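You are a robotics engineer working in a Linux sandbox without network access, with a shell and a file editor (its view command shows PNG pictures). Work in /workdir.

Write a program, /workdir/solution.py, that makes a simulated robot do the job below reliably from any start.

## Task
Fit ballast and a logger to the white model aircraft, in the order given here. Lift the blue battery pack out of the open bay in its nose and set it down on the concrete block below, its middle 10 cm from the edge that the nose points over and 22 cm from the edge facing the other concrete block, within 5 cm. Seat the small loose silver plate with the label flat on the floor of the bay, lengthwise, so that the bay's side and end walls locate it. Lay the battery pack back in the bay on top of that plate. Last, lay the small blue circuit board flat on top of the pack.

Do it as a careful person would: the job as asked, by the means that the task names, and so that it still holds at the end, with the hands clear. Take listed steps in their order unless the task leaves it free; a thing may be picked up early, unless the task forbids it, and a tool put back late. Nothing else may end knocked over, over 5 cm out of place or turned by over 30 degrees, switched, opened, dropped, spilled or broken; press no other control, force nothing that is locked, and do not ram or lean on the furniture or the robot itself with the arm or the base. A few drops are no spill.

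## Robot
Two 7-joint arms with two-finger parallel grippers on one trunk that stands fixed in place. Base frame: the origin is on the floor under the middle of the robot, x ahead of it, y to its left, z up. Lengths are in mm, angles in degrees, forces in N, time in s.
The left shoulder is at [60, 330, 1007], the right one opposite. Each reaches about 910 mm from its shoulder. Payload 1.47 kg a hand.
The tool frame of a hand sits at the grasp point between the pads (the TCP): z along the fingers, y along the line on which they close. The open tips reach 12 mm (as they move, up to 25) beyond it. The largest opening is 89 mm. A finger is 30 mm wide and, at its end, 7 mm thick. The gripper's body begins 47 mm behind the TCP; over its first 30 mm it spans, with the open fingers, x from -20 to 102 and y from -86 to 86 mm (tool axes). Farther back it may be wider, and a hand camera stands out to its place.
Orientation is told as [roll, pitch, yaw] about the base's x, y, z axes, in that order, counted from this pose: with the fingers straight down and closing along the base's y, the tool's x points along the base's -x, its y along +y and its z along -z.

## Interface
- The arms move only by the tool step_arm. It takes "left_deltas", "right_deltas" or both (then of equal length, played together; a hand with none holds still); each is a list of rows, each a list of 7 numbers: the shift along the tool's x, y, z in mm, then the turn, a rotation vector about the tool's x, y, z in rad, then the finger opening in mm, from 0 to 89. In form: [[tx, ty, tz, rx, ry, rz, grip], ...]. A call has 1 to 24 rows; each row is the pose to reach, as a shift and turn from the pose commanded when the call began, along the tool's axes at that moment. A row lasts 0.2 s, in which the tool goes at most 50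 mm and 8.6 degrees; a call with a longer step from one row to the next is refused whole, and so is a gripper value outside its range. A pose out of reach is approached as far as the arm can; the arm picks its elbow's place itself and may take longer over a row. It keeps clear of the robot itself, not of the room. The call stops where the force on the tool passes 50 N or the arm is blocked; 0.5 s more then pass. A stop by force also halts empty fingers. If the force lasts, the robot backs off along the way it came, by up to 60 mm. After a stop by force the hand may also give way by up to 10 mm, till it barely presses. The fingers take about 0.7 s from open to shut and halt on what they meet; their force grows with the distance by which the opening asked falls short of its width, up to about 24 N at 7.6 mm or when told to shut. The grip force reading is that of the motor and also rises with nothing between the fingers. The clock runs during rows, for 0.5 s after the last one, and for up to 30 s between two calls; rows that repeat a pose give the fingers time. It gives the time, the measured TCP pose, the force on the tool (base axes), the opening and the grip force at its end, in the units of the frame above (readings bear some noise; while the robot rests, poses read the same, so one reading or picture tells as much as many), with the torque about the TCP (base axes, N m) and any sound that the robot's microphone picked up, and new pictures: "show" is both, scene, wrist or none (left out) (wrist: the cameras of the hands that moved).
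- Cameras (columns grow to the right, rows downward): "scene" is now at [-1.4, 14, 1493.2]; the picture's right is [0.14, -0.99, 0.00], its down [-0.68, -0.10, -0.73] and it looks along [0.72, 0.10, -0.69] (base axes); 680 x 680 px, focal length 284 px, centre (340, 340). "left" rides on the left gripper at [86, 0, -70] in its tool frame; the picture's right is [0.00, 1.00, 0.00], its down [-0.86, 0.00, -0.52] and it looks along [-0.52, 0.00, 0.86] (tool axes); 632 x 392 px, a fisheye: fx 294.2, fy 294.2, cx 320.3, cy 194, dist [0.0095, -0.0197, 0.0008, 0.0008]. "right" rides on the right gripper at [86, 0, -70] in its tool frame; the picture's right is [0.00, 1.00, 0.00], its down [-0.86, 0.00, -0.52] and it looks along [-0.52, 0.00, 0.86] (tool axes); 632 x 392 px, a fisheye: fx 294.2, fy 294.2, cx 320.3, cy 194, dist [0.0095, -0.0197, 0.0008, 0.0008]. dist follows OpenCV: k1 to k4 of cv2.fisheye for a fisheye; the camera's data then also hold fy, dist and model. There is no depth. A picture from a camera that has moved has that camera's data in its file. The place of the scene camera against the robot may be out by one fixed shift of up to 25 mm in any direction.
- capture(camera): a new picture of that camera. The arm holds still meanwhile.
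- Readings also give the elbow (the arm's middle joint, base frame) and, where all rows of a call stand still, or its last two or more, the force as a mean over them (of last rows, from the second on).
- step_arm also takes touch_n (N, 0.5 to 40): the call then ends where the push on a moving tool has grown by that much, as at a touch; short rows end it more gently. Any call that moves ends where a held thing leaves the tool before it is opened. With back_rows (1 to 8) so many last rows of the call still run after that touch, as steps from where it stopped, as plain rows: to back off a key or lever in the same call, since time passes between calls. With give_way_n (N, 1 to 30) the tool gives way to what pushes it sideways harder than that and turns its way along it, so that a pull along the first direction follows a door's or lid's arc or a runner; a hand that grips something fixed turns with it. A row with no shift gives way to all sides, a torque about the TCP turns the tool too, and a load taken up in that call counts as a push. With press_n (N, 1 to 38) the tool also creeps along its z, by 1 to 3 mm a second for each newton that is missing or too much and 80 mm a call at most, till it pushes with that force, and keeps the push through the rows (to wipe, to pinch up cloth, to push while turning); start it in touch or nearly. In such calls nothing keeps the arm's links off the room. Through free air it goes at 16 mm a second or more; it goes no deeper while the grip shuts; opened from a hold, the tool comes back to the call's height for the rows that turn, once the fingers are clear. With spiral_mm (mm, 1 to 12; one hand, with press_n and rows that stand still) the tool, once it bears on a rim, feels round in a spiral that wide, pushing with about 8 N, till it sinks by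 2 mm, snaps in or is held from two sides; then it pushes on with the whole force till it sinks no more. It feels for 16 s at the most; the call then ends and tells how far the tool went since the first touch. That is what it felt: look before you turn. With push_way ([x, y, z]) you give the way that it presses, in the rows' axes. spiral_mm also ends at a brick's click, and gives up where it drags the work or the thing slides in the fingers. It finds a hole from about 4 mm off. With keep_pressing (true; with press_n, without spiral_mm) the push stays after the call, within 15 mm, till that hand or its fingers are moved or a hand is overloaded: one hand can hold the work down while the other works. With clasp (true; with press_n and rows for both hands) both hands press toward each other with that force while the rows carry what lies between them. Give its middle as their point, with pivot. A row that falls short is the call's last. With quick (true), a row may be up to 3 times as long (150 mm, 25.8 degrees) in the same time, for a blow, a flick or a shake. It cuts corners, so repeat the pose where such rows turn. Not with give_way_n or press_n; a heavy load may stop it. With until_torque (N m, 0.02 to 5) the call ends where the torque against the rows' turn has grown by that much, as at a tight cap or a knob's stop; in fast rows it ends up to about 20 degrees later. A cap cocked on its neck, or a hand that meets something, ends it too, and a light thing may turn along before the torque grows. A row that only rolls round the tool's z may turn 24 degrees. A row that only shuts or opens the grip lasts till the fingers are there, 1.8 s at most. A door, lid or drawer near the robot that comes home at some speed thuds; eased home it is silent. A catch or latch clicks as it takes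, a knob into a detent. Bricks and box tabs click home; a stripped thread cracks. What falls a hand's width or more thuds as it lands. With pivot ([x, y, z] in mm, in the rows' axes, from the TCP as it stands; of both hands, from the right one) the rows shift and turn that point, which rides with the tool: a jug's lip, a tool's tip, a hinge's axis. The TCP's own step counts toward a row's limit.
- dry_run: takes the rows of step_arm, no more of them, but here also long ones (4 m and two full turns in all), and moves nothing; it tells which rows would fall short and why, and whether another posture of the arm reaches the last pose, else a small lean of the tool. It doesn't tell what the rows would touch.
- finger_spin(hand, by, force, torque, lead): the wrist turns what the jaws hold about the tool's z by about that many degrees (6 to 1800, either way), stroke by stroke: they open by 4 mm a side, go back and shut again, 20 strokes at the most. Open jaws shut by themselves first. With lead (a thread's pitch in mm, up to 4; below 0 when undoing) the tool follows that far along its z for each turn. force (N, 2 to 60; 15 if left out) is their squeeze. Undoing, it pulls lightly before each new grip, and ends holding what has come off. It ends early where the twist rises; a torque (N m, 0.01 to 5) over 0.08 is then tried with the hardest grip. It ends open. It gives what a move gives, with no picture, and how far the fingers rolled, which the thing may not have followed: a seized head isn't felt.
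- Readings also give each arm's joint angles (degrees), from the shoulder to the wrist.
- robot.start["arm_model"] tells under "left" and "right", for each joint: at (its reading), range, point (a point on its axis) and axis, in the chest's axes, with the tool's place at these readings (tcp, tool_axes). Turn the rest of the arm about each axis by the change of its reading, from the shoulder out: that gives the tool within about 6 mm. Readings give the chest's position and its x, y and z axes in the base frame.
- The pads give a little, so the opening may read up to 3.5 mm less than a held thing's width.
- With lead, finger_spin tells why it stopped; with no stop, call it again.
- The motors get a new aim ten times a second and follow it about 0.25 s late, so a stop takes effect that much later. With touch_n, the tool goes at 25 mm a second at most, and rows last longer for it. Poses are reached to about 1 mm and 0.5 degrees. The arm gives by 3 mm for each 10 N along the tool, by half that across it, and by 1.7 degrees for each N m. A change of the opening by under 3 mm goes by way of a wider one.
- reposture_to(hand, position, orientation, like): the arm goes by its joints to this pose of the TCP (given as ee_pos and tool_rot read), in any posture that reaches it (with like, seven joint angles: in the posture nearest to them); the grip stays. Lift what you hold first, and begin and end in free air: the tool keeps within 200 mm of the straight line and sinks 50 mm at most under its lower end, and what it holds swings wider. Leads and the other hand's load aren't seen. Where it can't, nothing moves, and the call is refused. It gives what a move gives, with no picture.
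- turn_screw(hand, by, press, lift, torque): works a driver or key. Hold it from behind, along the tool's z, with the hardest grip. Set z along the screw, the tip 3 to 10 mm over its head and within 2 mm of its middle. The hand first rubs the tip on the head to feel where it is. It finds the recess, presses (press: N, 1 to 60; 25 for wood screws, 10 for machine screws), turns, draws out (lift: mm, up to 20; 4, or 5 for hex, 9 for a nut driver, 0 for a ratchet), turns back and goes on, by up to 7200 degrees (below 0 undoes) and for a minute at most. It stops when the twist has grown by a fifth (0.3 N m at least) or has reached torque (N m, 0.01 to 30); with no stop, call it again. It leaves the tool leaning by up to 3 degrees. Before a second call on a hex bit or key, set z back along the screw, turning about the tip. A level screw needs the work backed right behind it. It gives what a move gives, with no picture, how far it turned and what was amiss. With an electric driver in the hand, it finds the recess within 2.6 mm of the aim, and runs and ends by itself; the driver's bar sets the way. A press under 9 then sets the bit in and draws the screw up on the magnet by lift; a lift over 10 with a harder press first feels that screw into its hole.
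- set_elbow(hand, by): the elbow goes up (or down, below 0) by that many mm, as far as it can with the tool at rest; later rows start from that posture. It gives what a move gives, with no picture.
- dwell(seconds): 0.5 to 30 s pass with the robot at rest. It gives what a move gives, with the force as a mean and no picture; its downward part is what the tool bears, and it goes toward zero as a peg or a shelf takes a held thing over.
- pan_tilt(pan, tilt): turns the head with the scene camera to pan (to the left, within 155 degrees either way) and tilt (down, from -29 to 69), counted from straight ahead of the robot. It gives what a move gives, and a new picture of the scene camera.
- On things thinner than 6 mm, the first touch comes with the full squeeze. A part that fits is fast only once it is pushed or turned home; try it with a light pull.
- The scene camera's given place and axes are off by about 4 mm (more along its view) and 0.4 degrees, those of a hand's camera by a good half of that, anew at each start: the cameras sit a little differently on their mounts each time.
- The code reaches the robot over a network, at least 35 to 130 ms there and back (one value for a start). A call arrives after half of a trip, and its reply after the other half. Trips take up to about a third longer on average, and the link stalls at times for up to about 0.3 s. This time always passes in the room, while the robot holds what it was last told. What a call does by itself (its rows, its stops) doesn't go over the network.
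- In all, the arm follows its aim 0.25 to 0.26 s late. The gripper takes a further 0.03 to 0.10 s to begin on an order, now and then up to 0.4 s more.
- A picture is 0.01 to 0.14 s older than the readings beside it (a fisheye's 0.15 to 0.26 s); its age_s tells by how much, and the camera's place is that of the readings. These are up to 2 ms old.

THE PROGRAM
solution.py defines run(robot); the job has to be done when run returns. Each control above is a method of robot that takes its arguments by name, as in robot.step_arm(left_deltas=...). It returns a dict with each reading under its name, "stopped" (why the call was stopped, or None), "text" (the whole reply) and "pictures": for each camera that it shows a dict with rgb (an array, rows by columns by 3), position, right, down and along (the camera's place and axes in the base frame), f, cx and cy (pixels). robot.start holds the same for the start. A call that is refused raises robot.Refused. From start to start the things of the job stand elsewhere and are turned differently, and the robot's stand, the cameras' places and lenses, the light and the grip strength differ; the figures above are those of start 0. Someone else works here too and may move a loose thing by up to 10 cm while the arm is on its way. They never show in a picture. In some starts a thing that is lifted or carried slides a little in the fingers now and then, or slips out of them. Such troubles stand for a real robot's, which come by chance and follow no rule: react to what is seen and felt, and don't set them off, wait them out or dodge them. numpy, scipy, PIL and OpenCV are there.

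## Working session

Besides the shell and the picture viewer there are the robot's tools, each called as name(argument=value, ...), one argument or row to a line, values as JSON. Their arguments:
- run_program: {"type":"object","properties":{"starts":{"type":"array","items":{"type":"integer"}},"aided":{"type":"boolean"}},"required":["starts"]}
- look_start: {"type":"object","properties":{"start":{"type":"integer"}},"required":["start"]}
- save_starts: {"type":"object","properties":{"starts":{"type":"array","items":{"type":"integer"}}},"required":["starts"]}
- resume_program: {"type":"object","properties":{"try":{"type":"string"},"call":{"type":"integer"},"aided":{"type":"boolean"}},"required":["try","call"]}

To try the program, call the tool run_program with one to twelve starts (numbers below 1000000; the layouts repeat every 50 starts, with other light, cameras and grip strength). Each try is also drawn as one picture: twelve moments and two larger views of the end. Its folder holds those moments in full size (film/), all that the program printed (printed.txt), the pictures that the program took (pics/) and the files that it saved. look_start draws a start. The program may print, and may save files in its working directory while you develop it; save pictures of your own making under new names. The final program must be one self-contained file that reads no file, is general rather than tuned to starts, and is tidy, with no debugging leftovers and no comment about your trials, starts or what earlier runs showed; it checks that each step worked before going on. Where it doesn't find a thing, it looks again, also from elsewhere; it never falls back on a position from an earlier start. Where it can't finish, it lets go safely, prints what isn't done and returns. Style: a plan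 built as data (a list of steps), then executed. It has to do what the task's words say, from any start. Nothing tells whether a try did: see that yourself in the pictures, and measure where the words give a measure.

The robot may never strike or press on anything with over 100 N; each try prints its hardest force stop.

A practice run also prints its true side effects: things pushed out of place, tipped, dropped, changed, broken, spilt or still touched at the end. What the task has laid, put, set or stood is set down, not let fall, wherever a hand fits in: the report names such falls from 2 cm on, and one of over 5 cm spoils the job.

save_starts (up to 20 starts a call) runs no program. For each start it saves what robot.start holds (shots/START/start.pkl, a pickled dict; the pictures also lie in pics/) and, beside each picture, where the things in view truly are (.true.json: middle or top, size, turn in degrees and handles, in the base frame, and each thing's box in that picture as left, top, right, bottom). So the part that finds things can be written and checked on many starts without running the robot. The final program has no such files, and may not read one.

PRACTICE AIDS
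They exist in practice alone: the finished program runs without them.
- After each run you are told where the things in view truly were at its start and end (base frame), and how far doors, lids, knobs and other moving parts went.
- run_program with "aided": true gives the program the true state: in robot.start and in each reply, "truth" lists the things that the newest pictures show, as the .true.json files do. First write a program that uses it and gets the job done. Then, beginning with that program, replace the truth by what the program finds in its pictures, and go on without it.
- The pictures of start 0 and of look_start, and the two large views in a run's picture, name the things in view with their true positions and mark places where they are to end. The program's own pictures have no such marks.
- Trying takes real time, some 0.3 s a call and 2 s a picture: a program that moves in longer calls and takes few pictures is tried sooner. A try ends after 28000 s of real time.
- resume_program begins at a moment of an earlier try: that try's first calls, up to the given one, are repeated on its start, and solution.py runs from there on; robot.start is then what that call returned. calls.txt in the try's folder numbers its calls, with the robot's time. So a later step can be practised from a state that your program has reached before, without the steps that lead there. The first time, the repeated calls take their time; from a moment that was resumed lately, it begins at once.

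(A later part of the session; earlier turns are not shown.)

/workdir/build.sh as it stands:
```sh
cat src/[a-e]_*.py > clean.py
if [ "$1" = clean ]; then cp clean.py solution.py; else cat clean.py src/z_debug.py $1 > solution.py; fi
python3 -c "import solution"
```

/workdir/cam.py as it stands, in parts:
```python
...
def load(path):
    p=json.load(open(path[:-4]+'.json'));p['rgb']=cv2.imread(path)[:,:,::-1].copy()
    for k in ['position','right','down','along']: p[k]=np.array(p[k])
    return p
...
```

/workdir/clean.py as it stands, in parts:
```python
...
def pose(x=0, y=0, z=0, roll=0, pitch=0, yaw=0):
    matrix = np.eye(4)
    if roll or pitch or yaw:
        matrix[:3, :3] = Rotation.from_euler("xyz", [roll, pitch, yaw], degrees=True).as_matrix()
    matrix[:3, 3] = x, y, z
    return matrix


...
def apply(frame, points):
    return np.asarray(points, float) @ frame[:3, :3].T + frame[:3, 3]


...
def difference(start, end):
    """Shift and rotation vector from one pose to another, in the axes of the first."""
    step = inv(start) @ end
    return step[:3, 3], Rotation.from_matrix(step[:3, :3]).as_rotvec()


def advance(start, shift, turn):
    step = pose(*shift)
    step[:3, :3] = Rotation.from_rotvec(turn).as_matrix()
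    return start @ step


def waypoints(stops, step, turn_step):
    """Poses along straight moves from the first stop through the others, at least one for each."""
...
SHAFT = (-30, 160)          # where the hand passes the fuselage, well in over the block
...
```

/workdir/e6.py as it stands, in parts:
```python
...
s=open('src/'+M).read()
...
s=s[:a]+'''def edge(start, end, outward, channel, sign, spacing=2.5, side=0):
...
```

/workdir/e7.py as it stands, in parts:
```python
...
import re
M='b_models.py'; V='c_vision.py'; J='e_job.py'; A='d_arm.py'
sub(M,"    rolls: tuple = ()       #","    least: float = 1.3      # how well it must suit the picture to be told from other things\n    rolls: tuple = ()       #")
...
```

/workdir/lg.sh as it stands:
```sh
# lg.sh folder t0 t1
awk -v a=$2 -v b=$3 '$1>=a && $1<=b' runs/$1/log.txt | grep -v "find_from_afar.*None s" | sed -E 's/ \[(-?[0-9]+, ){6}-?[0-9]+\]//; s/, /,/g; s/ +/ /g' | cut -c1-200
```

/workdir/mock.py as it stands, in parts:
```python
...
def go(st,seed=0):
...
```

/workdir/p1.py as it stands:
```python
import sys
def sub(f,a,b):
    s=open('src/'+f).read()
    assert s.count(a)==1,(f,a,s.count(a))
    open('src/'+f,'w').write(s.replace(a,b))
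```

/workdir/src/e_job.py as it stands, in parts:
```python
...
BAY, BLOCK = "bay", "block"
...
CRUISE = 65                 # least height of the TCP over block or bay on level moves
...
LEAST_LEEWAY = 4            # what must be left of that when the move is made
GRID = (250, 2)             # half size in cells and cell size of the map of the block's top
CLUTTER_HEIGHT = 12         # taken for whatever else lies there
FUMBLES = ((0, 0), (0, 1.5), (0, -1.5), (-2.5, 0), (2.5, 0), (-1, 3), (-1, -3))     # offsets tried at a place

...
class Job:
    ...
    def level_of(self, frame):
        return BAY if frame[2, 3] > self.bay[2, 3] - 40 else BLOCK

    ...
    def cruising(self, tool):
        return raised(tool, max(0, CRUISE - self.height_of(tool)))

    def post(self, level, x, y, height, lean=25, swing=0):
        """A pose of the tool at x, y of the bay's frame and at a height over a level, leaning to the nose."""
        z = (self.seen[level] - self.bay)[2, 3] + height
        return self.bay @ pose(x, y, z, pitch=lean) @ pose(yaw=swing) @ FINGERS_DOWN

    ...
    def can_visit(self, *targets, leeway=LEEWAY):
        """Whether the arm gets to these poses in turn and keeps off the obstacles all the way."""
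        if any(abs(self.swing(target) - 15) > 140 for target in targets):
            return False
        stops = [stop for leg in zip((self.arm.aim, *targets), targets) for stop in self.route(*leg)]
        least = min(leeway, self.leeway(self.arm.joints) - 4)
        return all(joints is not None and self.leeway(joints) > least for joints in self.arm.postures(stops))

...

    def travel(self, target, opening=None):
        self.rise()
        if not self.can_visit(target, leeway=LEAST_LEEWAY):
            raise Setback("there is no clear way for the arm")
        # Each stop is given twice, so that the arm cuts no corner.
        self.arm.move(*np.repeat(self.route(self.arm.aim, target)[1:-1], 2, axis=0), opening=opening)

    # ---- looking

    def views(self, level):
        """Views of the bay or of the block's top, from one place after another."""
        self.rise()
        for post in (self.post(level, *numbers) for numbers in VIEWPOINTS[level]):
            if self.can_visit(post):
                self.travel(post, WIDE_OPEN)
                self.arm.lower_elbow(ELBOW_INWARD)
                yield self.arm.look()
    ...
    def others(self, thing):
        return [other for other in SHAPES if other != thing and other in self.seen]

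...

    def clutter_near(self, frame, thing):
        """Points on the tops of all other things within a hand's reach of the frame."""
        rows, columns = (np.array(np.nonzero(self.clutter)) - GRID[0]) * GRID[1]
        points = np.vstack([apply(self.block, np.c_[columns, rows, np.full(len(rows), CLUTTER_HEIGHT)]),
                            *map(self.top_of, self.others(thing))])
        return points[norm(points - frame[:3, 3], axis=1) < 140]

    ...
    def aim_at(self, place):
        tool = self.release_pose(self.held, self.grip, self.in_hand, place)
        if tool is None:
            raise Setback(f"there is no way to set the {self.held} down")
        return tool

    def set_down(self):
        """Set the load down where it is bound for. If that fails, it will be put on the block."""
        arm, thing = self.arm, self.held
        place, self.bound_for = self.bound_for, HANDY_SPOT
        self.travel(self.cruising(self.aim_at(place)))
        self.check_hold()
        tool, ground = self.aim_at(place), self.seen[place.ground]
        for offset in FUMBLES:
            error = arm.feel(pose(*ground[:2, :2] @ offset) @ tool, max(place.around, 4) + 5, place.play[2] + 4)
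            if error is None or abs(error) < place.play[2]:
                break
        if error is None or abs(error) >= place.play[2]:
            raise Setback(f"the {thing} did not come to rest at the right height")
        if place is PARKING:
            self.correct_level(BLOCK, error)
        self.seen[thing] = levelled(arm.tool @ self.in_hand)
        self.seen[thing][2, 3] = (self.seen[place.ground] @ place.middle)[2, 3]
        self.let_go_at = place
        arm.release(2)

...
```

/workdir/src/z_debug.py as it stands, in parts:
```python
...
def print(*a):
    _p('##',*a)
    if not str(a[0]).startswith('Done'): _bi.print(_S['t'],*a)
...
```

```bash
cd /workdir && cat > e1.py <<'EOF'
from p1 import sub
sub('e_job.py','''    # ---- looking
''','''    def carry(self, target):
        """Travel with a load. On the block it goes round what is not part of the job, and not over it."""
        shaft = self.post(BLOCK, *SHAFT, CRUISE)
        start, end = (self.cruising(tool) if self.level_of(tool) == BLOCK else shaft for tool in (self.arm.aim, target))
        halfway = advance(start, *np.divide(difference(start, end), 2))
        clutter = self.clutter_points()

        def risk(stop):
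            path = np.array(waypoints([start, stop, end], 10, 360))[:, :3, 3]
            gaps = norm(path[:, None, :2] - clutter[:, :2], axis=2).min(axis=1, initial=BERTH)
            gaps = np.minimum(gaps, -apply(inv(self.block), path)[:, :2].max(axis=1))
            return (BERTH - gaps).sum() + norm(stop - halfway) / 2

        stop = min((pose(x, y) @ halfway for x, y in product(range(-60, 61, 20), repeat=2)), key=risk)
        if norm(stop - halfway) > 25 and self.can_visit(stop, target):
            self.travel(stop)
        self.travel(target)

    # ---- looking
''')
sub('e_job.py','''    def clutter_near(self, frame, thing):
        """Points on the tops of all other things within a hand's reach of the frame."""
        rows, columns = (np.array(np.nonzero(self.clutter)) - GRID[0]) * GRID[1]
        points = np.vstack([apply(self.block, np.c_[columns, rows, np.full(len(rows), CLUTTER_HEIGHT)]),
                            *map(self.top_of, self.others(thing))])
''','''    def clutter_points(self):
        rows, columns = (np.array(np.nonzero(self.clutter)) - GRID[0]) * GRID[1]
        return apply(self.block, np.c_[columns, rows, np.full(len(rows), CLUTTER_HEIGHT)])

    def clutter_near(self, frame, thing):
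        """Points on the tops of all other things within a hand's reach of the frame."""
        points = np.vstack([self.clutter_points(), *map(self.top_of, self.others(thing))])
''')
sub('e_job.py','''        self.travel(self.cruising(self.aim_at(place)))''','''        self.carry(self.cruising(self.aim_at(place)))''')
sub('e_job.py','''FUMBLES =''','''BERTH = 50                  # what the middle of a load should keep from that, and from the block's edges
FUMBLES =''')
EOF
python3 e1.py && sh build.sh && cat > m_.py <<'EOF'
import mock,clean as C,numpy as np,time
from numpy.linalg import inv
_c=C.Job.carry;_t=C.Job.travel;S={'in':False}
def c(s,t):
    S['in']=True;S['t']=time.process_time();S['l']=[np.round((inv(s.block)@s.arm.aim)[:2,3]).astype(int).tolist()];_c(s,t);S['in']=False;print('  ',s.held,S['l'],round(S['dt'],2))
def t(s,tg,*a,**k):
    if S['in']:
        if len(S['l'])==1:S['dt']=time.process_time()-S['t']
        S['l'].append(np.round((inv(s.block)@tg)[:2,3]).astype(int).tolist())
    _t(s,tg,*a,**k)
C.Job.carry=c;C.Job.travel=t
for st in(38,10,21):mock.go(st)
EOF
python3 m_.py; python3 rs.py 017_start55 5 7
```

```text
   battery pack [[-76, -261], [-176, -167], [-100, -220]] 0.11
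   plate [[-38, -62], [-53, -211], [-100, -220]] 0.13
   plate [[-100, -220], [-176, -167], [-78, -262]] 0.12
   battery pack [[-100, -220], [-176, -167], [-76, -261]] 0.12
   circuit board [[-140, -96], [-74, -261]] 0.08
ok   38 0 [593, 145] j4 75 cl 26 cpu 0.3 ba(0,0,0,3)>PARKIN pl(90,0,0,7)>ACROSS pl(90,0,0,7)>BAY_FL ba(0,0,0,7)>ON_PLA ci(180,0,0,7)>ON_PAC
   battery pack [[-74, -261], [-203, -167], [-98, -221]] 0.12
   plate [[-128, -62], [-100, -220]] 0.13
   plate [[-100, -220], [-176, -167], [-78, -262]] 0.11
   battery pack [[-98, -221], [-203, -167], [-74, -261]] 0.11
   circuit board [[-172, -140], [-74, -263]] 0.08
ok   10 0 [663, 74] j4 41 cl 14 cpu 0.3 ba(0,5,0,3)>PARKIN pl(180,0,0,7)>ACROSS pl(270,0,0,7)>BAY_FL ba(0,5,0,7)>ON_PLA ci(90,15,-7,7)>ON_PAC
   battery pack [[-76, -261], [-176, -167], [-100, -220]] 0.11
   plate [[-164, -56], [-100, -220]] 0.13
   plate [[-100, -220], [-176, -167], [-78, -262]] 0.11
   battery pack [[-100, -220], [-176, -167], [-76, -261]] 0.11
   circuit board [[-79, -83], [-74, -261]] 0.08
ok   21 0 [628, 109] j4 57 cl 15 cpu 0.3 ba(0,0,0,3)>PARKIN pl(90,0,0,7)>ACROSS pl(90,0,0,7)>BAY_FL ba(0,0,0,7)>ON_PLA ci(180,0,0,7)>ON_PACTraceback (most recent call last):
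  File "/workdir/rs.py", line 5, in <module>
    st=int(run.split('start')[1]); S=tt.start(st)
                                     ~~~~~~~~^^^^
  File "/workdir/tt.py", line 9, in start
    def start(s): return pickle.load(open(f'shots/{s}/start.pkl','rb'))
                                     ~~~~^^^^^^^^^^^^^^^^^^^^^^^^^^^^^
FileNotFoundError: [Errno 2] No such file or directory: 'shots/55/start.pkl'
```

```bash
cd /workdir && cat > e1.py <<'EOF'
from p1 import sub
sub('e_job.py','''        stop = min((pose(x, y) @ halfway for x, y in product(range(-60, 61, 20), repeat=2)), key=risk)
        if norm(stop - halfway) > 25 and self.can_visit(stop, target):
            self.travel(stop)
''','''        for stop in sorted((pose(x, y) @ halfway for x, y in product(range(-60, 61, 20), repeat=2)), key=risk):
            if norm(stop - halfway) < 25:
                break
            if self.can_visit(stop, target, leeway=2 * LEAST_LEEWAY):
                self.travel(stop)
                break
''')
EOF
python3 e1.py && sh build.sh && python3 m_.py | grep -E "plate|ok"
```

```text
   plate [[-38, -62], [-53, -211], [-100, -220]] 0.13
   plate [[-100, -220], [-176, -167], [-78, -262]] 0.11
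ok   38 0 [593, 145] j4 75 cl 26 cpu 0.3 ba(0,0,0,3)>PARKIN pl(90,0,0,7)>ACROSS pl(90,0,0,7)>BAY_FL ba(0,0,0,7)>ON_PLA ci(180,0,0,7)>ON_PAC
   plate [[-128, -62], [-156, -156], [-100, -220]] 0.16
   plate [[-100, -220], [-176, -167], [-78, -262]] 0.11
ok   10 0 [663, 74] j4 37 cl 10 cpu 0.4 ba(0,5,0,3)>PARKIN pl(180,0,0,7)>ACROSS pl(270,0,0,7)>BAY_FL ba(0,5,0,7)>ON_PLA ci(90,15,-7,7)>ON_PAC
   plate [[-164, -56], [-203, -125], [-100, -220]] 0.17
   plate [[-100, -220], [-176, -167], [-78, -262]] 0.11
ok   21 0 [628, 109] j4 45 cl 10 cpu 0.3 ba(0,0,0,3)>PARKIN pl(90,0,0,7)>ACROSS pl(90,0,0,7)>BAY_FL ba(0,0,0,7)>ON_PLA ci(180,0,0,7)>ON_PAC
```

save_starts(
  starts=[55],
)

```text
shots/55: start.pkl, pics/000_scene.true.json, pics/000_right.true.json, pics/000_left.true.json
```

```bash
cd /workdir && python3 rs.py 017_start55 5 7
```

```text
(no output)
```

resume_program(
  try="017_start55",
  call=60,
  aided=true,
)

```text
start 55: the program ran to its end; ended at 287 s after 88 calls; force stops 0; side effects: none; picture: runs/019_start55/film.png
truly, at the start (base frame, mm): battery pack middle [628.0, 109.0, 1005.0], turned -124.0 degrees; concrete block top top [573.0, 21.0, 550.0], turned -135.0 degrees; shim middle [460.0, -4.0, 552.0], turned -10.0 degrees; aircraft battery bay top [628.0, 109.0, 994.0], turned -124.0 degrees; circuit board middle [571.0, -78.0, 554.0], turned -146.0 degrees; aircraft propeller middle [509.0, 198.0, 976.0], turned to -0.0 degrees (shut 0.0, open 360.0); right wing middle [599.0, -360.0, 979.0], turned to 0.0 degrees (shut -5.0, open 5.0)
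truly, at the end (base frame, mm): battery pack middle [628.0, 109.0, 1009.0], turned -124.0 degrees; concrete block top top [573.0, 21.0, 550.0], turned -135.0 degrees; aircraft battery bay top [628.0, 109.0, 994.0], turned -124.0 degrees; circuit board middle [627.0, 109.0, 1025.0], turned 145.0 degrees; aircraft propeller middle [509.0, 198.0, 976.0], turned to -0.0 degrees (shut 0.0, open 360.0); model aircraft middle [887.0, -69.0, 983.0], slid to -0.1 (shut -6.0, open 6.0); right wing middle [599.0, -360.0, 979.0], turned to 0.0 degrees (shut -5.0, open 5.0); right aileron middle [490.0, -657.0, 966.0], turned to -0.1 degrees (shut -20.0, open 20.0)
truly, parts that move: aircraft propeller turns from 0 (shut) to 360 (open) degrees: -0 at the start, -0 to -0 on the way, -0 at the end; right wing turns from -5 (shut) to 5 (open) degrees: 0 at the start, 0 to 0 on the way, 0 at the end; right aileron turns from -20 (shut) to 20 (open) degrees: -0 at the start, -0.1 to -0 on the way, -0.1 at the end; model aircraft slides from -6 (shut) to 6 (open) mm: -0 at the start, -0.2 to -0 on the way, -0.1 at the end; blue cooling blower speed dial turns from 0 (shut) to 100 (open) degrees: 0 at the start, 0 to 0 on the way, 0 at the end
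220.0 Setback: the load slipped out of the fingers
```

```bash
cd /workdir && sh lg.sh 019_start55 0 400 | grep -E "Grip|feel|##|check_hold" | cut -c1-150; sh lg.sh 019_start55 214 226 | cut -c1-150; sh build.sh
```

```text
 121.5 Grip(turn=90,lean=20,shift=0,width=60,gap=7,tips=0.0,over=10) ['ACROSS_PACK']
 138.2 feel pick_up [658.5,-72.9,570.4,180.0,-20.0,-24.4] err 1.4 xy [0.9,-0.2]
 145.2 find check_hold v 2 plate [614.8,67.6,589.7,-0.8,0.3,41.2] s 0.86 m 0.77 true [615.0,68.0,590.0] -139.0 0 ERR [-0.2 -0.4 -0.3]
 148.4 feel set_down [611.9,71.7,596.8,-179.8,-19.3,-49.3] err 0.6 xy [0.9,-0.2]
 154.9 Grip(turn=90,lean=0,shift=0,width=60,gap=7,tips=-8.0,over=2) ['BAY_FLOOR']
 163.9 feel pick_up [617.2,66.8,580.3,180.0,0.0,-49.0] err None xy [0.3,0.1]
 176.6 find check_hold v 5 plate [630.4,106.8,1049.2,-0.1,10.2,145.6] s 0.86 m 0.86 true [631.0,108.0,1051.0] -34.0 10 ERR [-0.6 -1.2 -1.8]
 181.0 feel set_down [630.6,109.5,1023.2,170.2,0.1,55.8] err -1.7 xy [0.1,0.0]
 193.7 feel press_home [631.0,107.3,1027.1,180.0,-12.0,-34.3] err -1.8 xy [-0.3,-0.3]
 198.8 ## Done seat the plate on the floor of the bay
 205.1 Grip(turn=0,lean=0,shift=0,width=30,gap=7,tips=6.5,over=2) ['ON_PLATE']
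 214.4 feel pick_up [618.2,64.6,578.9,180.0,0.0,-49.5] err None xy [-1.3,-1.1]
 220.0 ## Setback: the load slipped out of the fingers
 224.1 Grip(turn=0,lean=0,shift=0,width=30,gap=7,tips=6.5,over=2) ['ON_PLATE']
 236.7 feel pick_up [646.1,-20.0,578.9,180.0,0.0,-61.0] err None xy [-0.5,-0.2]
 246.0 find check_hold v 12 battery pack [627.8,109.4,1040.8,-0.0,2.0,145.5] s 0.76 m 1.0 true [627.0,110.0,1039.0] -124.0 1 ERR [ 0.8 -0.6 1.8]
 249.7 feel set_down [630.3,107.8,1032.9,180.0,2.0,-34.3] err -0.5 xy [0.7,-0.9]
 254.6 ## Done lay the battery pack on the plate
 260.0 Grip(turn=0,lean=0,shift=0,width=40,gap=7,tips=0.0,over=2) ['ON_PACK']
 269.3 feel pick_up [570.6,-78.4,571.0,180.0,0.0,33.7] err 1.1 xy [0.5,-0.6]
 279.2 find check_hold v 16 circuit board [626.7,109.7,1040.3,0.3,-1.8,146.8] s 0.75 m 0.94 true [627.0,109.0,1042.0] 146.0 0 ERR [-0.3 0.7 -1.7]
 282.9 feel set_down [627.4,109.4,1048.4,-179.7,-1.9,-34.9] err -2.5 xy [-0.3,-0.5]
 287.4 ## Done lay the circuit board on the pack
 214.4 . 50 l [616.9,63.5,577.8] [0.0,0.1,130.5] w 44.2 0.0 F [0.6,-0.1,-0.3] T 
 214.4 feel pick_up [618.2,64.6,578.9,180.0,0.0,-49.5] err None xy [-1.3,-1.1]
 215.1 . 51 l [618.0,65.0,579.0] [0.0,0.1,130.5] w 44.2 0.1 F [0.7,-0.3,0.0] 
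 216.3 . 52 l [617.9,64.5,579.2] [-0.3,-0.2,130.5] w 30.4 27.8 F [0.2,0.7,-0.6] 
 217.6 . 53 l [618.6,63.6,614.4] [-0.3,-0.2,130.5] w 30.4 27.4 F [-0.9,0.5,-1.2] 
 220.0 . 54 l [649.7,-49.1,614.0] [-0.7,12.3,137.8] w 0.0 21.1 F [-0.4,0.6,-0.3] stopped in row 6 (left hand): the held thing left the tool
 220.0 ## Setback: the load slipped out of the fingers
 223.2 . 55 l [489.7,-14.9,737.8] [-0.1,24.8,145.8] w 88.4 0.0 F [-0.3,-1.1,0.5] 
 224.1 . 56 l [489.7,-14.9,737.8] [-0.1,24.8,145.8] w 88.4 0.1 F [-0.3,-0.1,-0.2] PIC 
 224.1 find locate15 v 10 circuit board [571.4,-78.7,553.1,-1.1,-0.2,-146.2] s 0.92 m 1.0 true [571.0,-78.0,554.0] -146.0 0 ERR [ 0.4 -0.7 -0.9]
 224.1 find locate15 v 10 battery pack None s 0.06 m None true [645.0,-18.0,561.0] -151.0 0 [0.06,0.24,0.27]
 224.1 find locate230 v 10 battery pack [645.3,-17.7,559.5,0.5,1.0,118.5] s 0.86 m 1.0 true [645.0,-18.0,561.0] -151.0 0 ERR [ 0.3 0.3 -1.5]
 224.1 Grip(turn=0,lean=0,shift=0,width=30,gap=7,tips=6.5,over=2) ['ON_PLATE']
```

run_program(
  starts=[61,62,63,64,65,67,68,69,70,71,73,75],
)

```text
start 61: the program ran to its end; ended at 233 s after 120 calls; force stops 0; side effects: none; picture: runs/020_start61/film.png
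truly, at the start (base frame, mm): battery pack middle [593.0, 74.0, 1005.0], turned -124.0 degrees; concrete block top top [537.0, -14.0, 550.0], turned -135.0 degrees; shim middle [471.0, -93.0, 552.0], turned -48.0 degrees; aircraft battery bay top [593.0, 74.0, 994.0], turned -124.0 degrees; circuit board middle [488.0, -21.0, 554.0], turned 43.0 degrees; aircraft propeller middle [474.0, 163.0, 976.0], turned to -0.0 degrees (shut 0.0, open 360.0)
truly, at the end (base frame, mm): battery pack middle [592.0, 76.0, 1009.0], turned -124.0 degrees; concrete block top top [537.0, -14.0, 550.0], turned -135.0 degrees; aircraft battery bay top [593.0, 74.0, 994.0], turned -124.0 degrees; circuit board middle [589.0, 77.0, 1025.0], turned -34.0 degrees; aircraft propeller middle [474.0, 163.0, 976.0], turned to -0.0 degrees (shut 0.0, open 360.0); right wing middle [563.0, -395.0, 979.0], turned to 0.0 degrees (shut -5.0, open 5.0)
truly, parts that move: aircraft propeller turns from 0 (shut) to 360 (open) degrees: -0 at the start, -0 to -0 on the way, -0 at the end; right wing turns from -5 (shut) to 5 (open) degrees: 0 at the start, 0 to 0 on the way, 0 at the end; model aircraft slides from -6 (shut) to 6 (open) mm: -0 at the start, -0.3 to -0 on the way, -0.1 at the end; blue cooling blower speed dial turns from 0 (shut) to 100 (open) degrees: 0 at the start, 0 to 0 on the way, 0 at the end
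74.9 Setback: the fingers missed

start 62: the program ran to its end; ended at 201 s after 108 calls; force stops 0; side effects: none; picture: runs/020_start62/film.png
truly, at the start (base frame, mm): battery pack middle [699.0, 109.0, 1005.0], turned -124.0 degrees; concrete block top top [643.0, 21.0, 550.0], turned -135.0 degrees; shim middle [577.0, -16.0, 552.0], turned -28.0 degrees; aircraft battery bay top [699.0, 109.0, 994.0], turned -124.0 degrees; circuit board middle [653.0, -42.0, 554.0], turned 93.0 degrees; aircraft propeller middle [580.0, 198.0, 976.0], turned to -0.0 degrees (shut 0.0, open 360.0); right wing middle [669.0, -360.0, 979.0], turned to 0.0 degrees (shut -5.0, open 5.0)
truly, at the end (base frame, mm): battery pack middle [699.0, 110.0, 1009.0], turned -124.0 degrees; concrete block top top [643.0, 21.0, 550.0], turned -135.0 degrees; aircraft battery bay top [699.0, 109.0, 994.0], turned -124.0 degrees; circuit board middle [695.0, 110.0, 1025.0], turned 146.0 degrees; aircraft propeller middle [580.0, 198.0, 976.0], turned to -0.0 degrees (shut 0.0, open 360.0); right wing middle [669.0, -360.0, 979.0], turned to 0.0 degrees (shut -5.0, open 5.0)
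truly, parts that move: aircraft propeller turns from 0 (shut) to 360 (open) degrees: -0 at the start, -0 to -0 on the way, -0 at the end; right wing turns from -5 (shut) to 5 (open) degrees: 0 at the start, 0 to 0 on the way, 0 at the end; model aircraft slides from -6 (shut) to 6 (open) mm: -0 at the start, -0.3 to -0 on the way, -0.1 at the end; blue cooling blower speed dial turns from 0 (shut) to 100 (open) degrees: 0 at the start, 0 to 0 on the way, 0 at the end

start 63: the program ran to its end; ended at 204 s after 110 calls; force stops 0; side effects: none; picture: runs/020_start63/film.png
truly, at the start (base frame, mm): battery pack middle [663.0, 145.0, 1005.0], turned -124.0 degrees; concrete block top top [608.0, 57.0, 550.0], turned -135.0 degrees; shim middle [511.0, 57.0, 552.0], turned 96.0 degrees; aircraft battery bay top [663.0, 145.0, 994.0], turned -124.0 degrees; circuit board middle [631.0, 4.0, 554.0], turned 106.0 degrees; aircraft propeller middle [544.0, 233.0, 976.0], turned to -0.0 degrees (shut 0.0, open 360.0)
truly, at the end (base frame, mm): battery pack middle [661.0, 145.0, 1009.0], turned -124.0 degrees; concrete block top top [608.0, 57.0, 550.0], turned -135.0 degrees; aircraft battery bay top [663.0, 145.0, 994.0], turned -124.0 degrees; circuit board middle [661.0, 145.0, 1025.0], turned 145.0 degrees; aircraft propeller middle [544.0, 233.0, 976.0], turned to -0.0 degrees (shut 0.0, open 360.0); right wing middle [634.0, -325.0, 979.0], turned to 0.0 degrees (shut -5.0, open 5.0); right aileron middle [525.0, -622.0, 966.0], turned to -0.1 degrees (shut -20.0, open 20.0)
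truly, parts that move: aircraft propeller turns from 0 (shut) to 360 (open) degrees: -0 at the start, -0 to -0 on the way, -0 at the end; right aileron turns from -20 (shut) to 20 (open) degrees: -0 at the start, -0.1 to -0 on the way, -0.1 at the end; model aircraft slides from -6 (shut) to 6 (open) mm: -0 at the start, -0.2 to -0 on the way, -0.1 at the end; right wing turns from -5 (shut) to 5 (open) degrees: 0 at the start, 0 to 0 on the way, 0 at the end; blue cooling blower speed dial turns from 0 (shut) to 100 (open) degrees: 0 at the start, 0 to 0 on the way, 0 at the end

start 64: the program ran to its end; ended at 210 s after 110 calls; force stops 0; side effects: none; picture: runs/020_start64/film.png
truly, at the start (base frame, mm): battery pack middle [663.0, 74.0, 1005.0], turned -124.0 degrees; concrete block top top [608.0, -14.0, 550.0], turned -135.0 degrees; shim middle [504.0, -63.0, 552.0], turned -8.0 degrees; aircraft battery bay top [663.0, 74.0, 994.0], turned -124.0 degrees; circuit board middle [576.0, -131.0, 554.0], turned 18.0 degrees; aircraft propeller middle [544.0, 163.0, 976.0], turned to -0.0 degrees (shut 0.0, open 360.0); right wing middle [634.0, -395.0, 979.0], turned to 0.0 degrees (shut -5.0, open 5.0)
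truly, at the end (base frame, mm): battery pack middle [662.0, 76.0, 1009.0], turned -125.0 degrees; concrete block top top [608.0, -14.0, 550.0], turned -135.0 degrees; shim middle [666.0, 73.0, 996.0], turned -34.0 degrees; aircraft battery bay top [663.0, 74.0, 994.0], turned -124.0 degrees; circuit board middle [660.0, 77.0, 1025.0], turned -35.0 degrees; aircraft propeller middle [544.0, 163.0, 976.0], turned to -0.0 degrees (shut 0.0, open 360.0); right wing middle [634.0, -395.0, 979.0], turned to 0.0 degrees (shut -5.0, open 5.0)
truly, parts that move: aircraft propeller turns from 0 (shut) to 360 (open) degrees: -0 at the start, -0 to -0 on the way, -0 at the end; right wing turns from -5 (shut) to 5 (open) degrees: 0 at the start, 0 to 0 on the way, 0 at the end; model aircraft slides from -6 (shut) to 6 (open) mm: -0 at the start, -0.2 to -0 on the way, -0.1 at the end; blue cooling blower speed dial turns from 0 (shut) to 100 (open) degrees: 0 at the start, 0 to 0 on the way, 0 at the end

start 65: the program ran to its end; ended at 202 s after 109 calls; force stops 0; side effects: none; picture: runs/020_start65/film.png
truly, at the start (base frame, mm): battery pack middle [628.0, 39.0, 1005.0], turned -124.0 degrees; concrete block top top [573.0, -49.0, 550.0], turned -135.0 degrees; shim middle [590.0, 63.0, 552.0], turned 51.0 degrees; aircraft battery bay top [628.0, 39.0, 994.0], turned -124.0 degrees; circuit board middle [594.0, -100.0, 554.0], turned -144.0 degrees; aircraft propeller middle [509.0, 127.0, 976.0], turned to -0.0 degrees (shut 0.0, open 360.0)
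truly, at the end (base frame, mm): battery pack middle [628.0, 38.0, 1009.0], turned -124.0 degrees; concrete block top top [573.0, -49.0, 550.0], turned -135.0 degrees; aircraft battery bay top [628.0, 39.0, 994.0], turned -124.0 degrees; circuit board middle [627.0, 38.0, 1025.0], turned -34.0 degrees; aircraft propeller middle [509.0, 127.0, 976.0], turned to -0.0 degrees (shut 0.0, open 360.0); right wing middle [599.0, -431.0, 979.0], turned to 0.0 degrees (shut -5.0, open 5.0)
truly, parts that move: aircraft propeller turns from 0 (shut) to 360 (open) degrees: -0 at the start, -0 to -0 on the way, -0 at the end; right wing turns from -5 (shut) to 5 (open) degrees: 0 at the start, 0 to 0 on the way, 0 at the end; model aircraft slides from -6 (shut) to 6 (open) mm: -0 at the start, -0.2 to -0 on the way, -0.1 at the end; blue cooling blower speed dial turns from 0 (shut) to 100 (open) degrees: 0 at the start, 0 to 0 on the way, 0 at the end

start 67: the program ran to its end; ended at 211 s after 111 calls; force stops 0; side effects: none; picture: runs/020_start67/film.png
truly, at the start (base frame, mm): battery pack middle [628.0, 109.0, 1005.0], turned -124.0 degrees; concrete block top top [573.0, 21.0, 550.0], turned -135.0 degrees; shim middle [457.0, -13.0, 552.0], turned 175.0 degrees; aircraft battery bay top [628.0, 109.0, 994.0], turned -124.0 degrees; circuit board middle [515.0, 55.0, 554.0], turned -43.0 degrees; aircraft propeller middle [509.0, 198.0, 976.0], turned to -0.0 degrees (shut 0.0, open 360.0)
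truly, at the end (base frame, mm): battery pack middle [627.0, 110.0, 1009.0], turned -124.0 degrees; concrete block top top [573.0, 21.0, 550.0], turned -135.0 degrees; aircraft battery bay top [628.0, 109.0, 994.0], turned -124.0 degrees; circuit board middle [625.0, 111.0, 1025.0], turned -35.0 degrees; aircraft propeller middle [509.0, 198.0, 976.0], turned to -0.0 degrees (shut 0.0, open 360.0); right wing middle [599.0, -360.0, 979.0], turned to 0.0 degrees (shut -5.0, open 5.0); right aileron middle [490.0, -657.0, 966.0], turned to -0.1 degrees (shut -20.0, open 20.0)
truly, parts that move: aircraft propeller turns from 0 (shut) to 360 (open) degrees: -0 at the start, -0 to -0 on the way, -0 at the end; right wing turns from -5 (shut) to 5 (open) degrees: 0 at the start, 0 to 0 on the way, 0 at the end; right aileron turns from -20 (shut) to 20 (open) degrees: -0 at the start, -0.1 to -0 on the way, -0.1 at the end; model aircraft slides from -6 (shut) to 6 (open) mm: -0 at the start, -0.2 to -0 on the way, -0.1 at the end; blue cooling blower speed dial turns from 0 (shut) to 100 (open) degrees: 0 at the start, 0 to 0 on the way, 0 at the end

start 68: the program ran to its end; ended at 270 s after 136 calls; force stops 0; side effects: none; picture: runs/020_start68/film.png
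truly, at the start (base frame, mm): battery pack middle [663.0, 145.0, 1005.0], turned -124.0 degrees; concrete block top top [608.0, 57.0, 550.0], turned -135.0 degrees; shim middle [503.0, 27.0, 552.0], turned -152.0 degrees; aircraft battery bay top [663.0, 145.0, 994.0], turned -124.0 degrees; circuit board middle [594.0, -17.0, 554.0], turned 55.0 degrees; aircraft propeller middle [544.0, 233.0, 976.0], turned to -0.0 degrees (shut 0.0, open 360.0); right wing middle [634.0, -325.0, 979.0], turned to 0.0 degrees (shut -5.0, open 5.0)
truly, at the end (base frame, mm): battery pack middle [662.0, 146.0, 1009.0], turned -124.0 degrees; concrete block top top [608.0, 57.0, 550.0], turned -135.0 degrees; aircraft battery bay top [663.0, 145.0, 994.0], turned -124.0 degrees; circuit board middle [660.0, 148.0, 1025.0], turned -34.0 degrees; aircraft propeller middle [544.0, 233.0, 976.0], turned to -0.0 degrees (shut 0.0, open 360.0); right wing middle [634.0, -325.0, 979.0], turned to 0.0 degrees (shut -5.0, open 5.0); right aileron middle [525.0, -622.0, 966.0], turned to -0.1 degrees (shut -20.0, open 20.0)
truly, parts that move: aircraft propeller turns from 0 (shut) to 360 (open) degrees: -0 at the start, -0 to -0 on the way, -0 at the end; right wing turns from -5 (shut) to 5 (open) degrees: 0 at the start, 0 to 0 on the way, 0 at the end; right aileron turns from -20 (shut) to 20 (open) degrees: -0 at the start, -0.1 to -0 on the way, -0.1 at the end; model aircraft slides from -6 (shut) to 6 (open) mm: -0 at the start, -0.2 to -0 on the way, -0.1 at the end; blue cooling blower speed dial turns from 0 (shut) to 100 (open) degrees: 0 at the start, 0 to 0 on the way, 0 at the end
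74.7 Setback: the load slipped out of the fingers

start 69: the program ran to its end; ended at 204 s after 110 calls; force stops 0; side effects: none; picture: runs/020_start69/film.png
truly, at the start (base frame, mm): battery pack middle [593.0, 145.0, 1005.0], turned -124.0 degrees; concrete block top top [537.0, 57.0, 550.0], turned -135.0 degrees; shim middle [445.0, 27.0, 552.0], turned 167.0 degrees; aircraft battery bay top [593.0, 145.0, 994.0], turned -124.0 degrees; circuit board middle [548.0, -18.0, 554.0], turned 11.0 degrees; aircraft propeller middle [474.0, 234.0, 976.0], turned to -0.0 degrees (shut 0.0, open 360.0); right wing middle [563.0, -325.0, 979.0], turned to 0.0 degrees (shut -5.0, open 5.0)
truly, at the end (base frame, mm): battery pack middle [592.0, 144.0, 1009.0], turned -125.0 degrees; concrete block top top [537.0, 57.0, 550.0], turned -135.0 degrees; aircraft battery bay top [593.0, 145.0, 994.0], turned -124.0 degrees; circuit board middle [590.0, 145.0, 1025.0], turned -35.0 degrees; aircraft propeller middle [474.0, 234.0, 976.0], turned to -0.0 degrees (shut 0.0, open 360.0); right aileron middle [455.0, -622.0, 966.0], turned to -0.1 degrees (shut -20.0, open 20.0); right wing middle [563.0, -325.0, 979.0], turned to 0.0 degrees (shut -5.0, open 5.0)
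truly, parts that move: aircraft propeller turns from 0 (shut) to 360 (open) degrees: -0 at the start, -0 to -0 on the way, -0 at the end; right wing turns from -5 (shut) to 5 (open) degrees: 0 at the start, 0 to 0 on the way, 0 at the end; right aileron turns from -20 (shut) to 20 (open) degrees: -0 at the start, -0.1 to -0 on the way, -0.1 at the end; model aircraft slides from -6 (shut) to 6 (open) mm: -0 at the start, -0.2 to -0 on the way, -0.1 at the end; blue cooling blower speed dial turns from 0 (shut) to 100 (open) degrees: 0 at the start, 0 to 0 on the way, 0 at the end

start 70: the program ran to its end; ended at 198 s after 109 calls; force stops 0; side effects: none; picture: runs/020_start70/film.png
truly, at the start (base frame, mm): battery pack middle [663.0, 74.0, 1005.0], turned -124.0 degrees; concrete block top top [608.0, -14.0, 550.0], turned -135.0 degrees; shim middle [520.0, -8.0, 552.0], turned 25.0 degrees; aircraft battery bay top [663.0, 74.0, 994.0], turned -124.0 degrees; circuit board middle [568.0, -46.0, 554.0], turned 100.0 degrees; aircraft propeller middle [544.0, 163.0, 976.0], turned to -0.0 degrees (shut 0.0, open 360.0); right wing middle [634.0, -396.0, 979.0], turned to 0.0 degrees (shut -5.0, open 5.0)
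truly, at the end (base frame, mm): battery pack middle [662.0, 76.0, 1009.0], turned -124.0 degrees; concrete block top top [608.0, -14.0, 550.0], turned -135.0 degrees; aircraft battery bay top [663.0, 74.0, 994.0], turned -124.0 degrees; circuit board middle [660.0, 74.0, 1025.0], turned 146.0 degrees; aircraft propeller middle [544.0, 163.0, 976.0], turned to -0.0 degrees (shut 0.0, open 360.0); right wing middle [634.0, -396.0, 979.0], turned to 0.0 degrees (shut -5.0, open 5.0)
truly, parts that move: aircraft propeller turns from 0 (shut) to 360 (open) degrees: -0 at the start, -0 to -0 on the way, -0 at the end; right wing turns from -5 (shut) to 5 (open) degrees: 0 at the start, 0 to 0 on the way, 0 at the end; model aircraft slides from -6 (shut) to 6 (open) mm: -0 at the start, -0.2 to -0 on the way, -0.1 at the end; blue cooling blower speed dial turns from 0 (shut) to 100 (open) degrees: 0 at the start, 0 to 0 on the way, 0 at the end

start 71: the program ran to its end; ended at 291 s after 160 calls; force stops 0; side effects: none; picture: runs/020_start71/film.png
truly, at the start (base frame, mm): battery pack middle [628.0, 109.0, 1005.0], turned -124.0 degrees; concrete block top top [573.0, 21.0, 550.0], turned -135.0 degrees; shim middle [541.0, -97.0, 552.0], turned 153.0 degrees; aircraft battery bay top [628.0, 109.0, 994.0], turned -124.0 degrees; circuit board middle [502.0, -17.0, 554.0], turned -48.0 degrees; aircraft propeller middle [509.0, 198.0, 976.0], turned to -0.0 degrees (shut 0.0, open 360.0)
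truly, at the end (base frame, mm): battery pack middle [628.0, 111.0, 1009.0], turned -124.0 degrees; concrete block top top [573.0, 21.0, 550.0], turned -135.0 degrees; aircraft battery bay top [628.0, 109.0, 994.0], turned -124.0 degrees; circuit board middle [626.0, 112.0, 1025.0], turned -34.0 degrees; aircraft propeller middle [509.0, 198.0, 976.0], turned to -0.0 degrees (shut 0.0, open 360.0); right wing middle [599.0, -360.0, 979.0], turned to 0.0 degrees (shut -5.0, open 5.0); right aileron middle [490.0, -657.0, 966.0], turned to -0.1 degrees (shut -20.0, open 20.0)
truly, parts that move: aircraft propeller turns from 0 (shut) to 360 (open) degrees: -0 at the start, -0 to -0 on the way, -0 at the end; right wing turns from -5 (shut) to 5 (open) degrees: 0 at the start, 0 to 0 on the way, 0 at the end; right aileron turns from -20 (shut) to 20 (open) degrees: -0 at the start, -0.1 to -0 on the way, -0.1 at the end; model aircraft slides from -6 (shut) to 6 (open) mm: -0 at the start, -0.2 to -0 on the way, -0.1 at the end; blue cooling blower speed dial turns from 0 (shut) to 100 (open) degrees: 0 at the start, 0 to 0 on the way, 0 at the end
41.6 Setback: the load slipped out of the fingers
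88.5 Setback: the load slipped out of the fingers
103.9 Setback: the load slipped out of the fingers
122.0 Setback: the load slipped out of the fingers
225.7 Setback: the load slipped out of the fingers

start 73: the program ran to its end; ended at 94 s after 38 calls; force stops 0; side effects: flight pack on the floor; flight pack was dropped, not set down; picture: runs/020_start73/film.png
truly, at the start (base frame, mm): battery pack middle [593.0, 74.0, 1005.0], turned -124.0 degrees; concrete block top top [537.0, -14.0, 550.0], turned -135.0 degrees; shim middle [445.0, -71.0, 552.0], turned -124.0 degrees; aircraft battery bay top [593.0, 74.0, 994.0], turned -124.0 degrees; circuit board middle [514.0, -102.0, 554.0], turned -155.0 degrees; aircraft propeller middle [474.0, 163.0, 976.0], turned to -0.0 degrees (shut 0.0, open 360.0)
truly, at the end (base frame, mm): battery pack middle [294.0, -559.0, 15.0], turned 141.0 degrees; concrete block top top [537.0, -14.0, 550.0], turned -135.0 degrees; shim middle [445.0, -71.0, 552.0], turned -124.0 degrees; aircraft battery bay top [593.0, 74.0, 995.0], turned -124.0 degrees; circuit board middle [514.0, -102.0, 554.0], turned -155.0 degrees; aircraft propeller middle [474.0, 163.0, 976.0], turned to -0.0 degrees (shut 0.0, open 360.0); right wing middle [563.0, -395.0, 979.0], turned to 0.0 degrees (shut -5.0, open 5.0)
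truly, parts that move: aircraft propeller turns from 0 (shut) to 360 (open) degrees: -0 at the start, -0 to -0 on the way, -0 at the end; right wing turns from -5 (shut) to 5 (open) degrees: 0 at the start, 0 to 0 on the way, 0 at the end; model aircraft slides from -6 (shut) to 6 (open) mm: -0 at the start, -0.1 to -0 on the way, 0 at the end; blue cooling blower speed dial turns from 0 (shut) to 100 (open) degrees: 0 at the start, 0 to 0 on the way, 0 at the end
42.4 Setback: the load slipped out of the fingers
86.2 Cannot go on: the battery pack is nowhere in sight
94.1 Not done: set the battery pack down on the block; seat the plate on the floor of the bay; lay the battery pack on the plate; lay the circuit board on the pack; get the hand clear

start 75: the program ran to its end; ended at 212 s after 113 calls; force stops 0; side effects: none; picture: runs/020_start75/film.png
truly, at the start (base frame, mm): battery pack middle [663.0, 74.0, 1005.0], turned -124.0 degrees; concrete block top top [608.0, -14.0, 550.0], turned -135.0 degrees; shim middle [561.0, -114.0, 552.0], turned -64.0 degrees; aircraft battery bay top [663.0, 74.0, 994.0], turned -124.0 degrees; circuit board middle [588.0, -51.0, 554.0], turned -28.0 degrees; aircraft propeller middle [544.0, 163.0, 976.0], turned to -0.0 degrees (shut 0.0, open 360.0); right wing middle [634.0, -395.0, 979.0], turned to 0.0 degrees (shut -5.0, open 5.0)
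truly, at the end (base frame, mm): battery pack middle [664.0, 74.0, 1009.0], turned -124.0 degrees; concrete block top top [608.0, -14.0, 550.0], turned -135.0 degrees; aircraft battery bay top [663.0, 74.0, 994.0], turned -124.0 degrees; circuit board middle [663.0, 73.0, 1025.0], turned -34.0 degrees; aircraft propeller middle [544.0, 163.0, 976.0], turned to -0.0 degrees (shut 0.0, open 360.0); right wing middle [634.0, -395.0, 979.0], turned to 0.0 degrees (shut -5.0, open 5.0)
truly, parts that move: aircraft propeller turns from 0 (shut) to 360 (open) degrees: -0 at the start, -0 to -0 on the way, -0 at the end; right wing turns from -5 (shut) to 5 (open) degrees: 0 at the start, 0 to 0 on the way, 0 at the end; model aircraft slides from -6 (shut) to 6 (open) mm: -0 at the start, -0.2 to -0 on the way, -0.1 at the end; blue cooling blower speed dial turns from 0 (shut) to 100 (open) degrees: 0 at the start, 0 to 0 on the way, 0 at the end
```

```bash
cd /workdir && sh lg.sh 020_start73 36 47 | cut -c1-220; echo; sh lg.sh 020_start65 0 75 | grep -E "block|Grip|feel|find.*(pack|plate)" | cut -c1-130; echo; sh lg.sh 020_start61 62 96 | grep -v -E "locate15 v [0-9]+ (battery|circuit)"| cut -c1-130;  echo; sh lg.sh 017_start59 60 80 | grep -v -E "locate15 v [0-9]+ (battery|circuit)"| cut -c1-130
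```

```text
 36.5 . 18 l [593.9,74.4,1026.9] [0.1,0.0,146.1] w 35.9 0.8 F [-0.2,1.1,0.9] T stopped in row 16 (left hand): touch
 36.5 feel pick_up [592.6,73.8,1027.2,180.0,0.0,-34.2] err -0.3 xy [1.3,0.6]
 37.3 . 19 l [591.7,73.7,1026.9] [0.1,0.0,145.5] w 35.7 0.0 F [1.1,-0.1,-0.5] 
 38.5 . 20 l [591.7,73.9,1027.4] [0.0,0.0,145.6] w 30.0 28.0 F [0.3,-0.2,1.9] 
 40.0 . 21 l [591.2,73.3,1058.3] [0.0,0.0,145.5] w 30.0 27.7 F [0.0,-0.1,-0.6] 
 42.4 . 22 l [526.0,-74.0,940.7] [-0.1,24.4,144.7] w 0.0 22.7 F [0.6,-1.6,-3.1] stopped in row 10 (left hand): the held thing left the tool heard: thud,thud
 42.4 ## Setback: the load slipped out of the fingers
 45.5 . 23 l [571.2,89.2,1072.7] [0.1,15.6,145.6] w 88.7 0.0 F [0.0,0.4,1.1] 
 46.5 . 24 l [571.2,89.1,1072.7] [0.0,15.6,145.7] w 88.7 0.0 F [0.3,0.3,-0.8] PIC 
 46.5 find locate15 v 7 battery pack None s 0.27 m None [0.27,0.27,0.22]
 46.5 find locate70 v 7 battery pack None s 0.52 m None [0.52,0.31,0.43]

 7.0 find find_from_afar v 0 battery pack [630.8,38.1,1004.4,-0.0,-0.0,-34.3] s 0.88 m 1.0
 10.4 find locate15 v 1 battery pack [630.4,37.1,1007.5,-0.6,0.5,145.5] s 0.9 m 1.0
 12.7 find locate15 v 2 battery pack [628.0,38.3,1006.5,1.6,0.4,145.7] s 0.87 m 1.0
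 15.8 block [391.7,-83.1,549.3,0.0,0.0,133.7] 0.99 [619.8,-3.4,549.3,0.0,0.0,133.7]
 15.8 ## Done: find the concrete block
 20.6 find survey_block230 v 4 plate [591.5,65.4,549.2,0.8,-0.6,51.0] s 0.96 m 0.91
 20.6 ## Done: see what lies on the block
 29.4 find locate15 v 5 battery pack [628.0,38.7,1006.5,0.0,-0.5,145.6] s 0.87 m 1.0
 29.4 Grip(turn=0,lean=0,shift=0,width=30,gap=3,tips=8.7,over=2) ['PARKING']
 32.3 find hover15 v 6 battery pack [628.5,38.4,1006.3,0.1,0.2,145.5] s 0.86 m 1.0
 37.7 feel pick_up [628.5,38.3,1028.3,180.0,0.0,-34.5] err -1.3 xy [-0.5,0.4]
 48.8 find check_hold v 7 battery pack [619.5,-3.5,590.8,0.3,0.6,130.5] s 0.81 m 1.0
 51.8 feel set_down [619.8,-3.4,579.2,-180.0,0.6,-49.1] err 4.2 xy [0.7,-0.8]
 57.7 find locate15 v 8 plate [591.2,65.0,549.4,0.3,-0.9,51.0] s 0.95 m 0.89
 57.7 find locate15 v 8 battery pack [619.4,-2.1,559.6,1.5,-0.4,130.8] s 0.84 m 1.0
 57.7 ## Done: set the battery pack down on the block
 60.9 find locate15 v 9 battery pack [619.5,-2.1,560.0,1.7,-0.4,130.7] s 0.84 m 1.0
 60.9 find locate15 v 9 plate [591.1,64.1,551.1,-0.5,-0.6,51.0] s 0.94 m 0.87
 60.9 Grip(turn=90,lean=0,shift=0,width=60,gap=7,tips=0.0,over=2) ['ACROSS_PACK']
 65.5 find hover15 v 10 plate [590.3,63.2,550.7,-0.5,-0.4,50.7] s 0.94 m 0.98
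 70.0 feel pick_up [590.3,63.2,568.6,180.0,0.0,-39.3] err -1.1 xy [-0.3,0.2]

 62.2 . 32 l [453.2,-49.2,741.3] [0.2,25.0,146.0] w 88.5 0.0 F [0.7,-0.7,-0.1] PIC 
 62.2 find locate15 v 9 plate [471.6,-93.2,550.6,-1.5,0.4,132.0] s 0.96 m 0.89
 62.2 Grip(turn=0,lean=0,shift=0,width=30,gap=7,tips=0.0,over=2) ['ACROSS_PACK']
 65.6 . 33 l [472.3,-91.6,615.2] [0.0,0.1,131.6] w 43.6 0.2 F [0.2,0.0,-0.1] 
 66.6 . 34 l [472.1,-91.7,615.1] [0.1,0.1,131.6] w 43.6 0.0 F [-0.8,0.0,0.1] PIC 
 66.6 find hover15 v 10 plate [470.8,-93.1,550.4,-0.9,-0.9,131.6] s 0.93 m 0.98
 68.3 . 35 l [470.5,-92.5,584.8] [0.1,0.1,131.6] w 43.6 0.0 F [-0.3,-0.7,-0.5] 
 71.2 . 36 l [471.0,-93.2,573.5] [0.0,0.1,131.6] w 43.6 0.0 F [-0.1,-0.7,-0.1] T stopped in row 11 (left hand): touch
 71.2 feel pick_up [470.8,-93.0,574.6,180.0,0.0,-48.4] err -1.1 xy [0.2,-0.2]
 72.0 . 37 l [471.4,-93.0,574.4] [-0.3,-0.3,131.6] w 43.6 0.0 F [0.5,0.5,0.5] 
 73.5 . 38 l [471.1,-92.5,574.4] [-0.1,-0.2,131.6] w 0.0 20.6 F [0.7,0.5,1.4] 
 74.9 . 39 l [471.1,-92.8,574.3] [-0.3,-0.2,131.6] w 44.3 0.1 F [0.8,-0.3,-0.4] 
 74.9 ## Setback: the fingers missed
 76.3 . 40 l [471.0,-92.5,614.8] [-0.3,-0.1,131.6] w 44.3 0.0 F [-0.5,0.0,-0.1] 
 78.8 . 41 l [454.4,-50.1,741.1] [0.0,25.1,145.7] w 88.8 0.0 F [-0.2,-0.7,-0.6] 
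 79.9 . 42 l [454.4,-50.7,740.8] [0.0,25.1,145.7] w 88.8 0.0 F [1.9,0.2,0.5] 
 80.9 . 43 l [454.3,-50.7,740.6] [0.0,25.1,145.7] w 88.8 0.2 F [1.0,0.8,-0.8] PIC 
 80.9 find locate15 v 11 plate None s 0.21 m None [0.21,0.82]
 80.9 find locate230 v 11 plate [546.9,-135.3,550.6,0.4,-0.5,133.9] s 0.96 m 0.94
 80.9 Grip(turn=0,lean=0,shift=0,width=30,gap=7,tips=0.0,over=2) ['ACROSS_PACK']
 87.5 . 44 l [545.9,-132.9,615.9] [0.0,0.1,134.2] w 44.2 0.0 F [-1.3,-0.8,0.2] 
 88.5 . 45 l [545.6,-133.0,615.7] [0.0,0.1,134.1] w 44.2 0.0 F [0.5,-0.3,-1.0] PIC 
 88.5 find hover15 v 12 plate [546.2,-134.9,549.9,-0.4,-0.8,133.8] s 0.96 m 0.99
 90.3 . 46 l [545.6,-135.0,586.2] [0.3,-0.2,133.6] w 44.2 0.0 F [-0.2,1.0,0.1] 
 93.2 . 47 l [545.9,-135.6,573.6] [0.3,-0.2,133.6] w 44.2 0.1 F [-1.0,-0.1,0.3] T stopped in row 11 (left hand): touch
 93.2 feel pick_up [546.1,-134.8,574.6,180.0,0.0,-46.2] err -1.0 xy [-0.2,-0.8]
 94.1 . 48 l [546.3,-134.4,574.7] [0.0,0.1,134.1] w 44.2 0.2 F [0.6,-0.6,0.6] 
 95.3 . 49 l [546.3,-134.7,575.2] [0.0,0.1,134.1] w 29.8 28.0 F [-0.1,-0.7,0.6] 

 60.9 . 32 l [489.8,-14.2,741.2] [0.0,24.9,145.8] w 88.9 0.0 F [-0.2,-0.4,-0.3] PIC 
 60.9 find locate15 v 9 plate [472.8,-27.6,550.9,-0.4,-1.0,122.2] s 0.95 m 0.86
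 60.9 Grip(turn=0,lean=0,shift=0,width=30,gap=5,tips=0.0,over=2) ['ACROSS_PACK']
 64.3 . 33 l [473.8,-27.9,614.4] [-0.1,-0.1,122.0] w 40.4 0.2 F [-0.8,0.1,0.1] 
 65.3 . 34 l [473.6,-28.2,614.4] [-0.1,-0.1,122.1] w 40.4 0.0 F [0.5,0.4,-0.2] PIC 
 65.3 find hover15 v 10 plate [473.1,-27.0,550.2,-0.7,-1.4,122.3] s 0.94 m 0.99
 66.9 . 35 l [472.9,-26.4,586.6] [-0.1,-0.1,122.1] w 40.4 0.1 F [0.5,0.2,0.0] 
 69.7 . 36 l [471.9,-28.1,574.0] [0.0,-0.1,122.1] w 40.4 0.1 F [0.3,0.9,0.9] T stopped in row 11 (left hand): touch
 69.7 feel pick_up [473.1,-26.9,575.3,180.0,0.0,-57.7] err -1.3 xy [-1.2,-1.2]
 70.5 . 37 l [473.0,-26.3,574.4] [0.1,0.4,122.6] w 40.4 0.1 F [-0.3,0.6,0.0] 
 71.8 . 38 l [473.0,-26.4,574.6] [0.1,0.4,122.6] w 0.0 18.0 F [-0.7,-0.4,0.1] 
 73.2 . 39 l [473.0,-26.7,574.3] [0.1,0.4,122.6] w 40.0 0.0 F [0.0,-0.8,1.9] 
 73.2 ## Setback: the fingers missed
 74.6 . 40 l [473.4,-25.8,616.2] [0.1,0.4,122.6] w 40.0 0.0 F [0.1,-0.3,0.9] 
 77.2 . 41 l [491.1,-12.8,741.5] [0.1,24.9,145.5] w 88.5 0.0 F [0.2,0.3,-0.2] 
 78.2 . 42 l [491.1,-12.8,741.0] [0.0,24.9,145.4] w 88.5 0.0 F [0.7,-0.4,0.1] PIC 
 78.2 find locate15 v 11 plate None s 0.42 m None [0.42,1.25]
 78.2 find locate230 v 11 plate [501.3,-70.1,550.9,-1.8,-0.4,120.7] s 0.96 m 0.92
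 78.2 Grip(turn=0,lean=0,shift=0,width=30,gap=7,tips=0.0,over=2) ['ACROSS_PACK']
```

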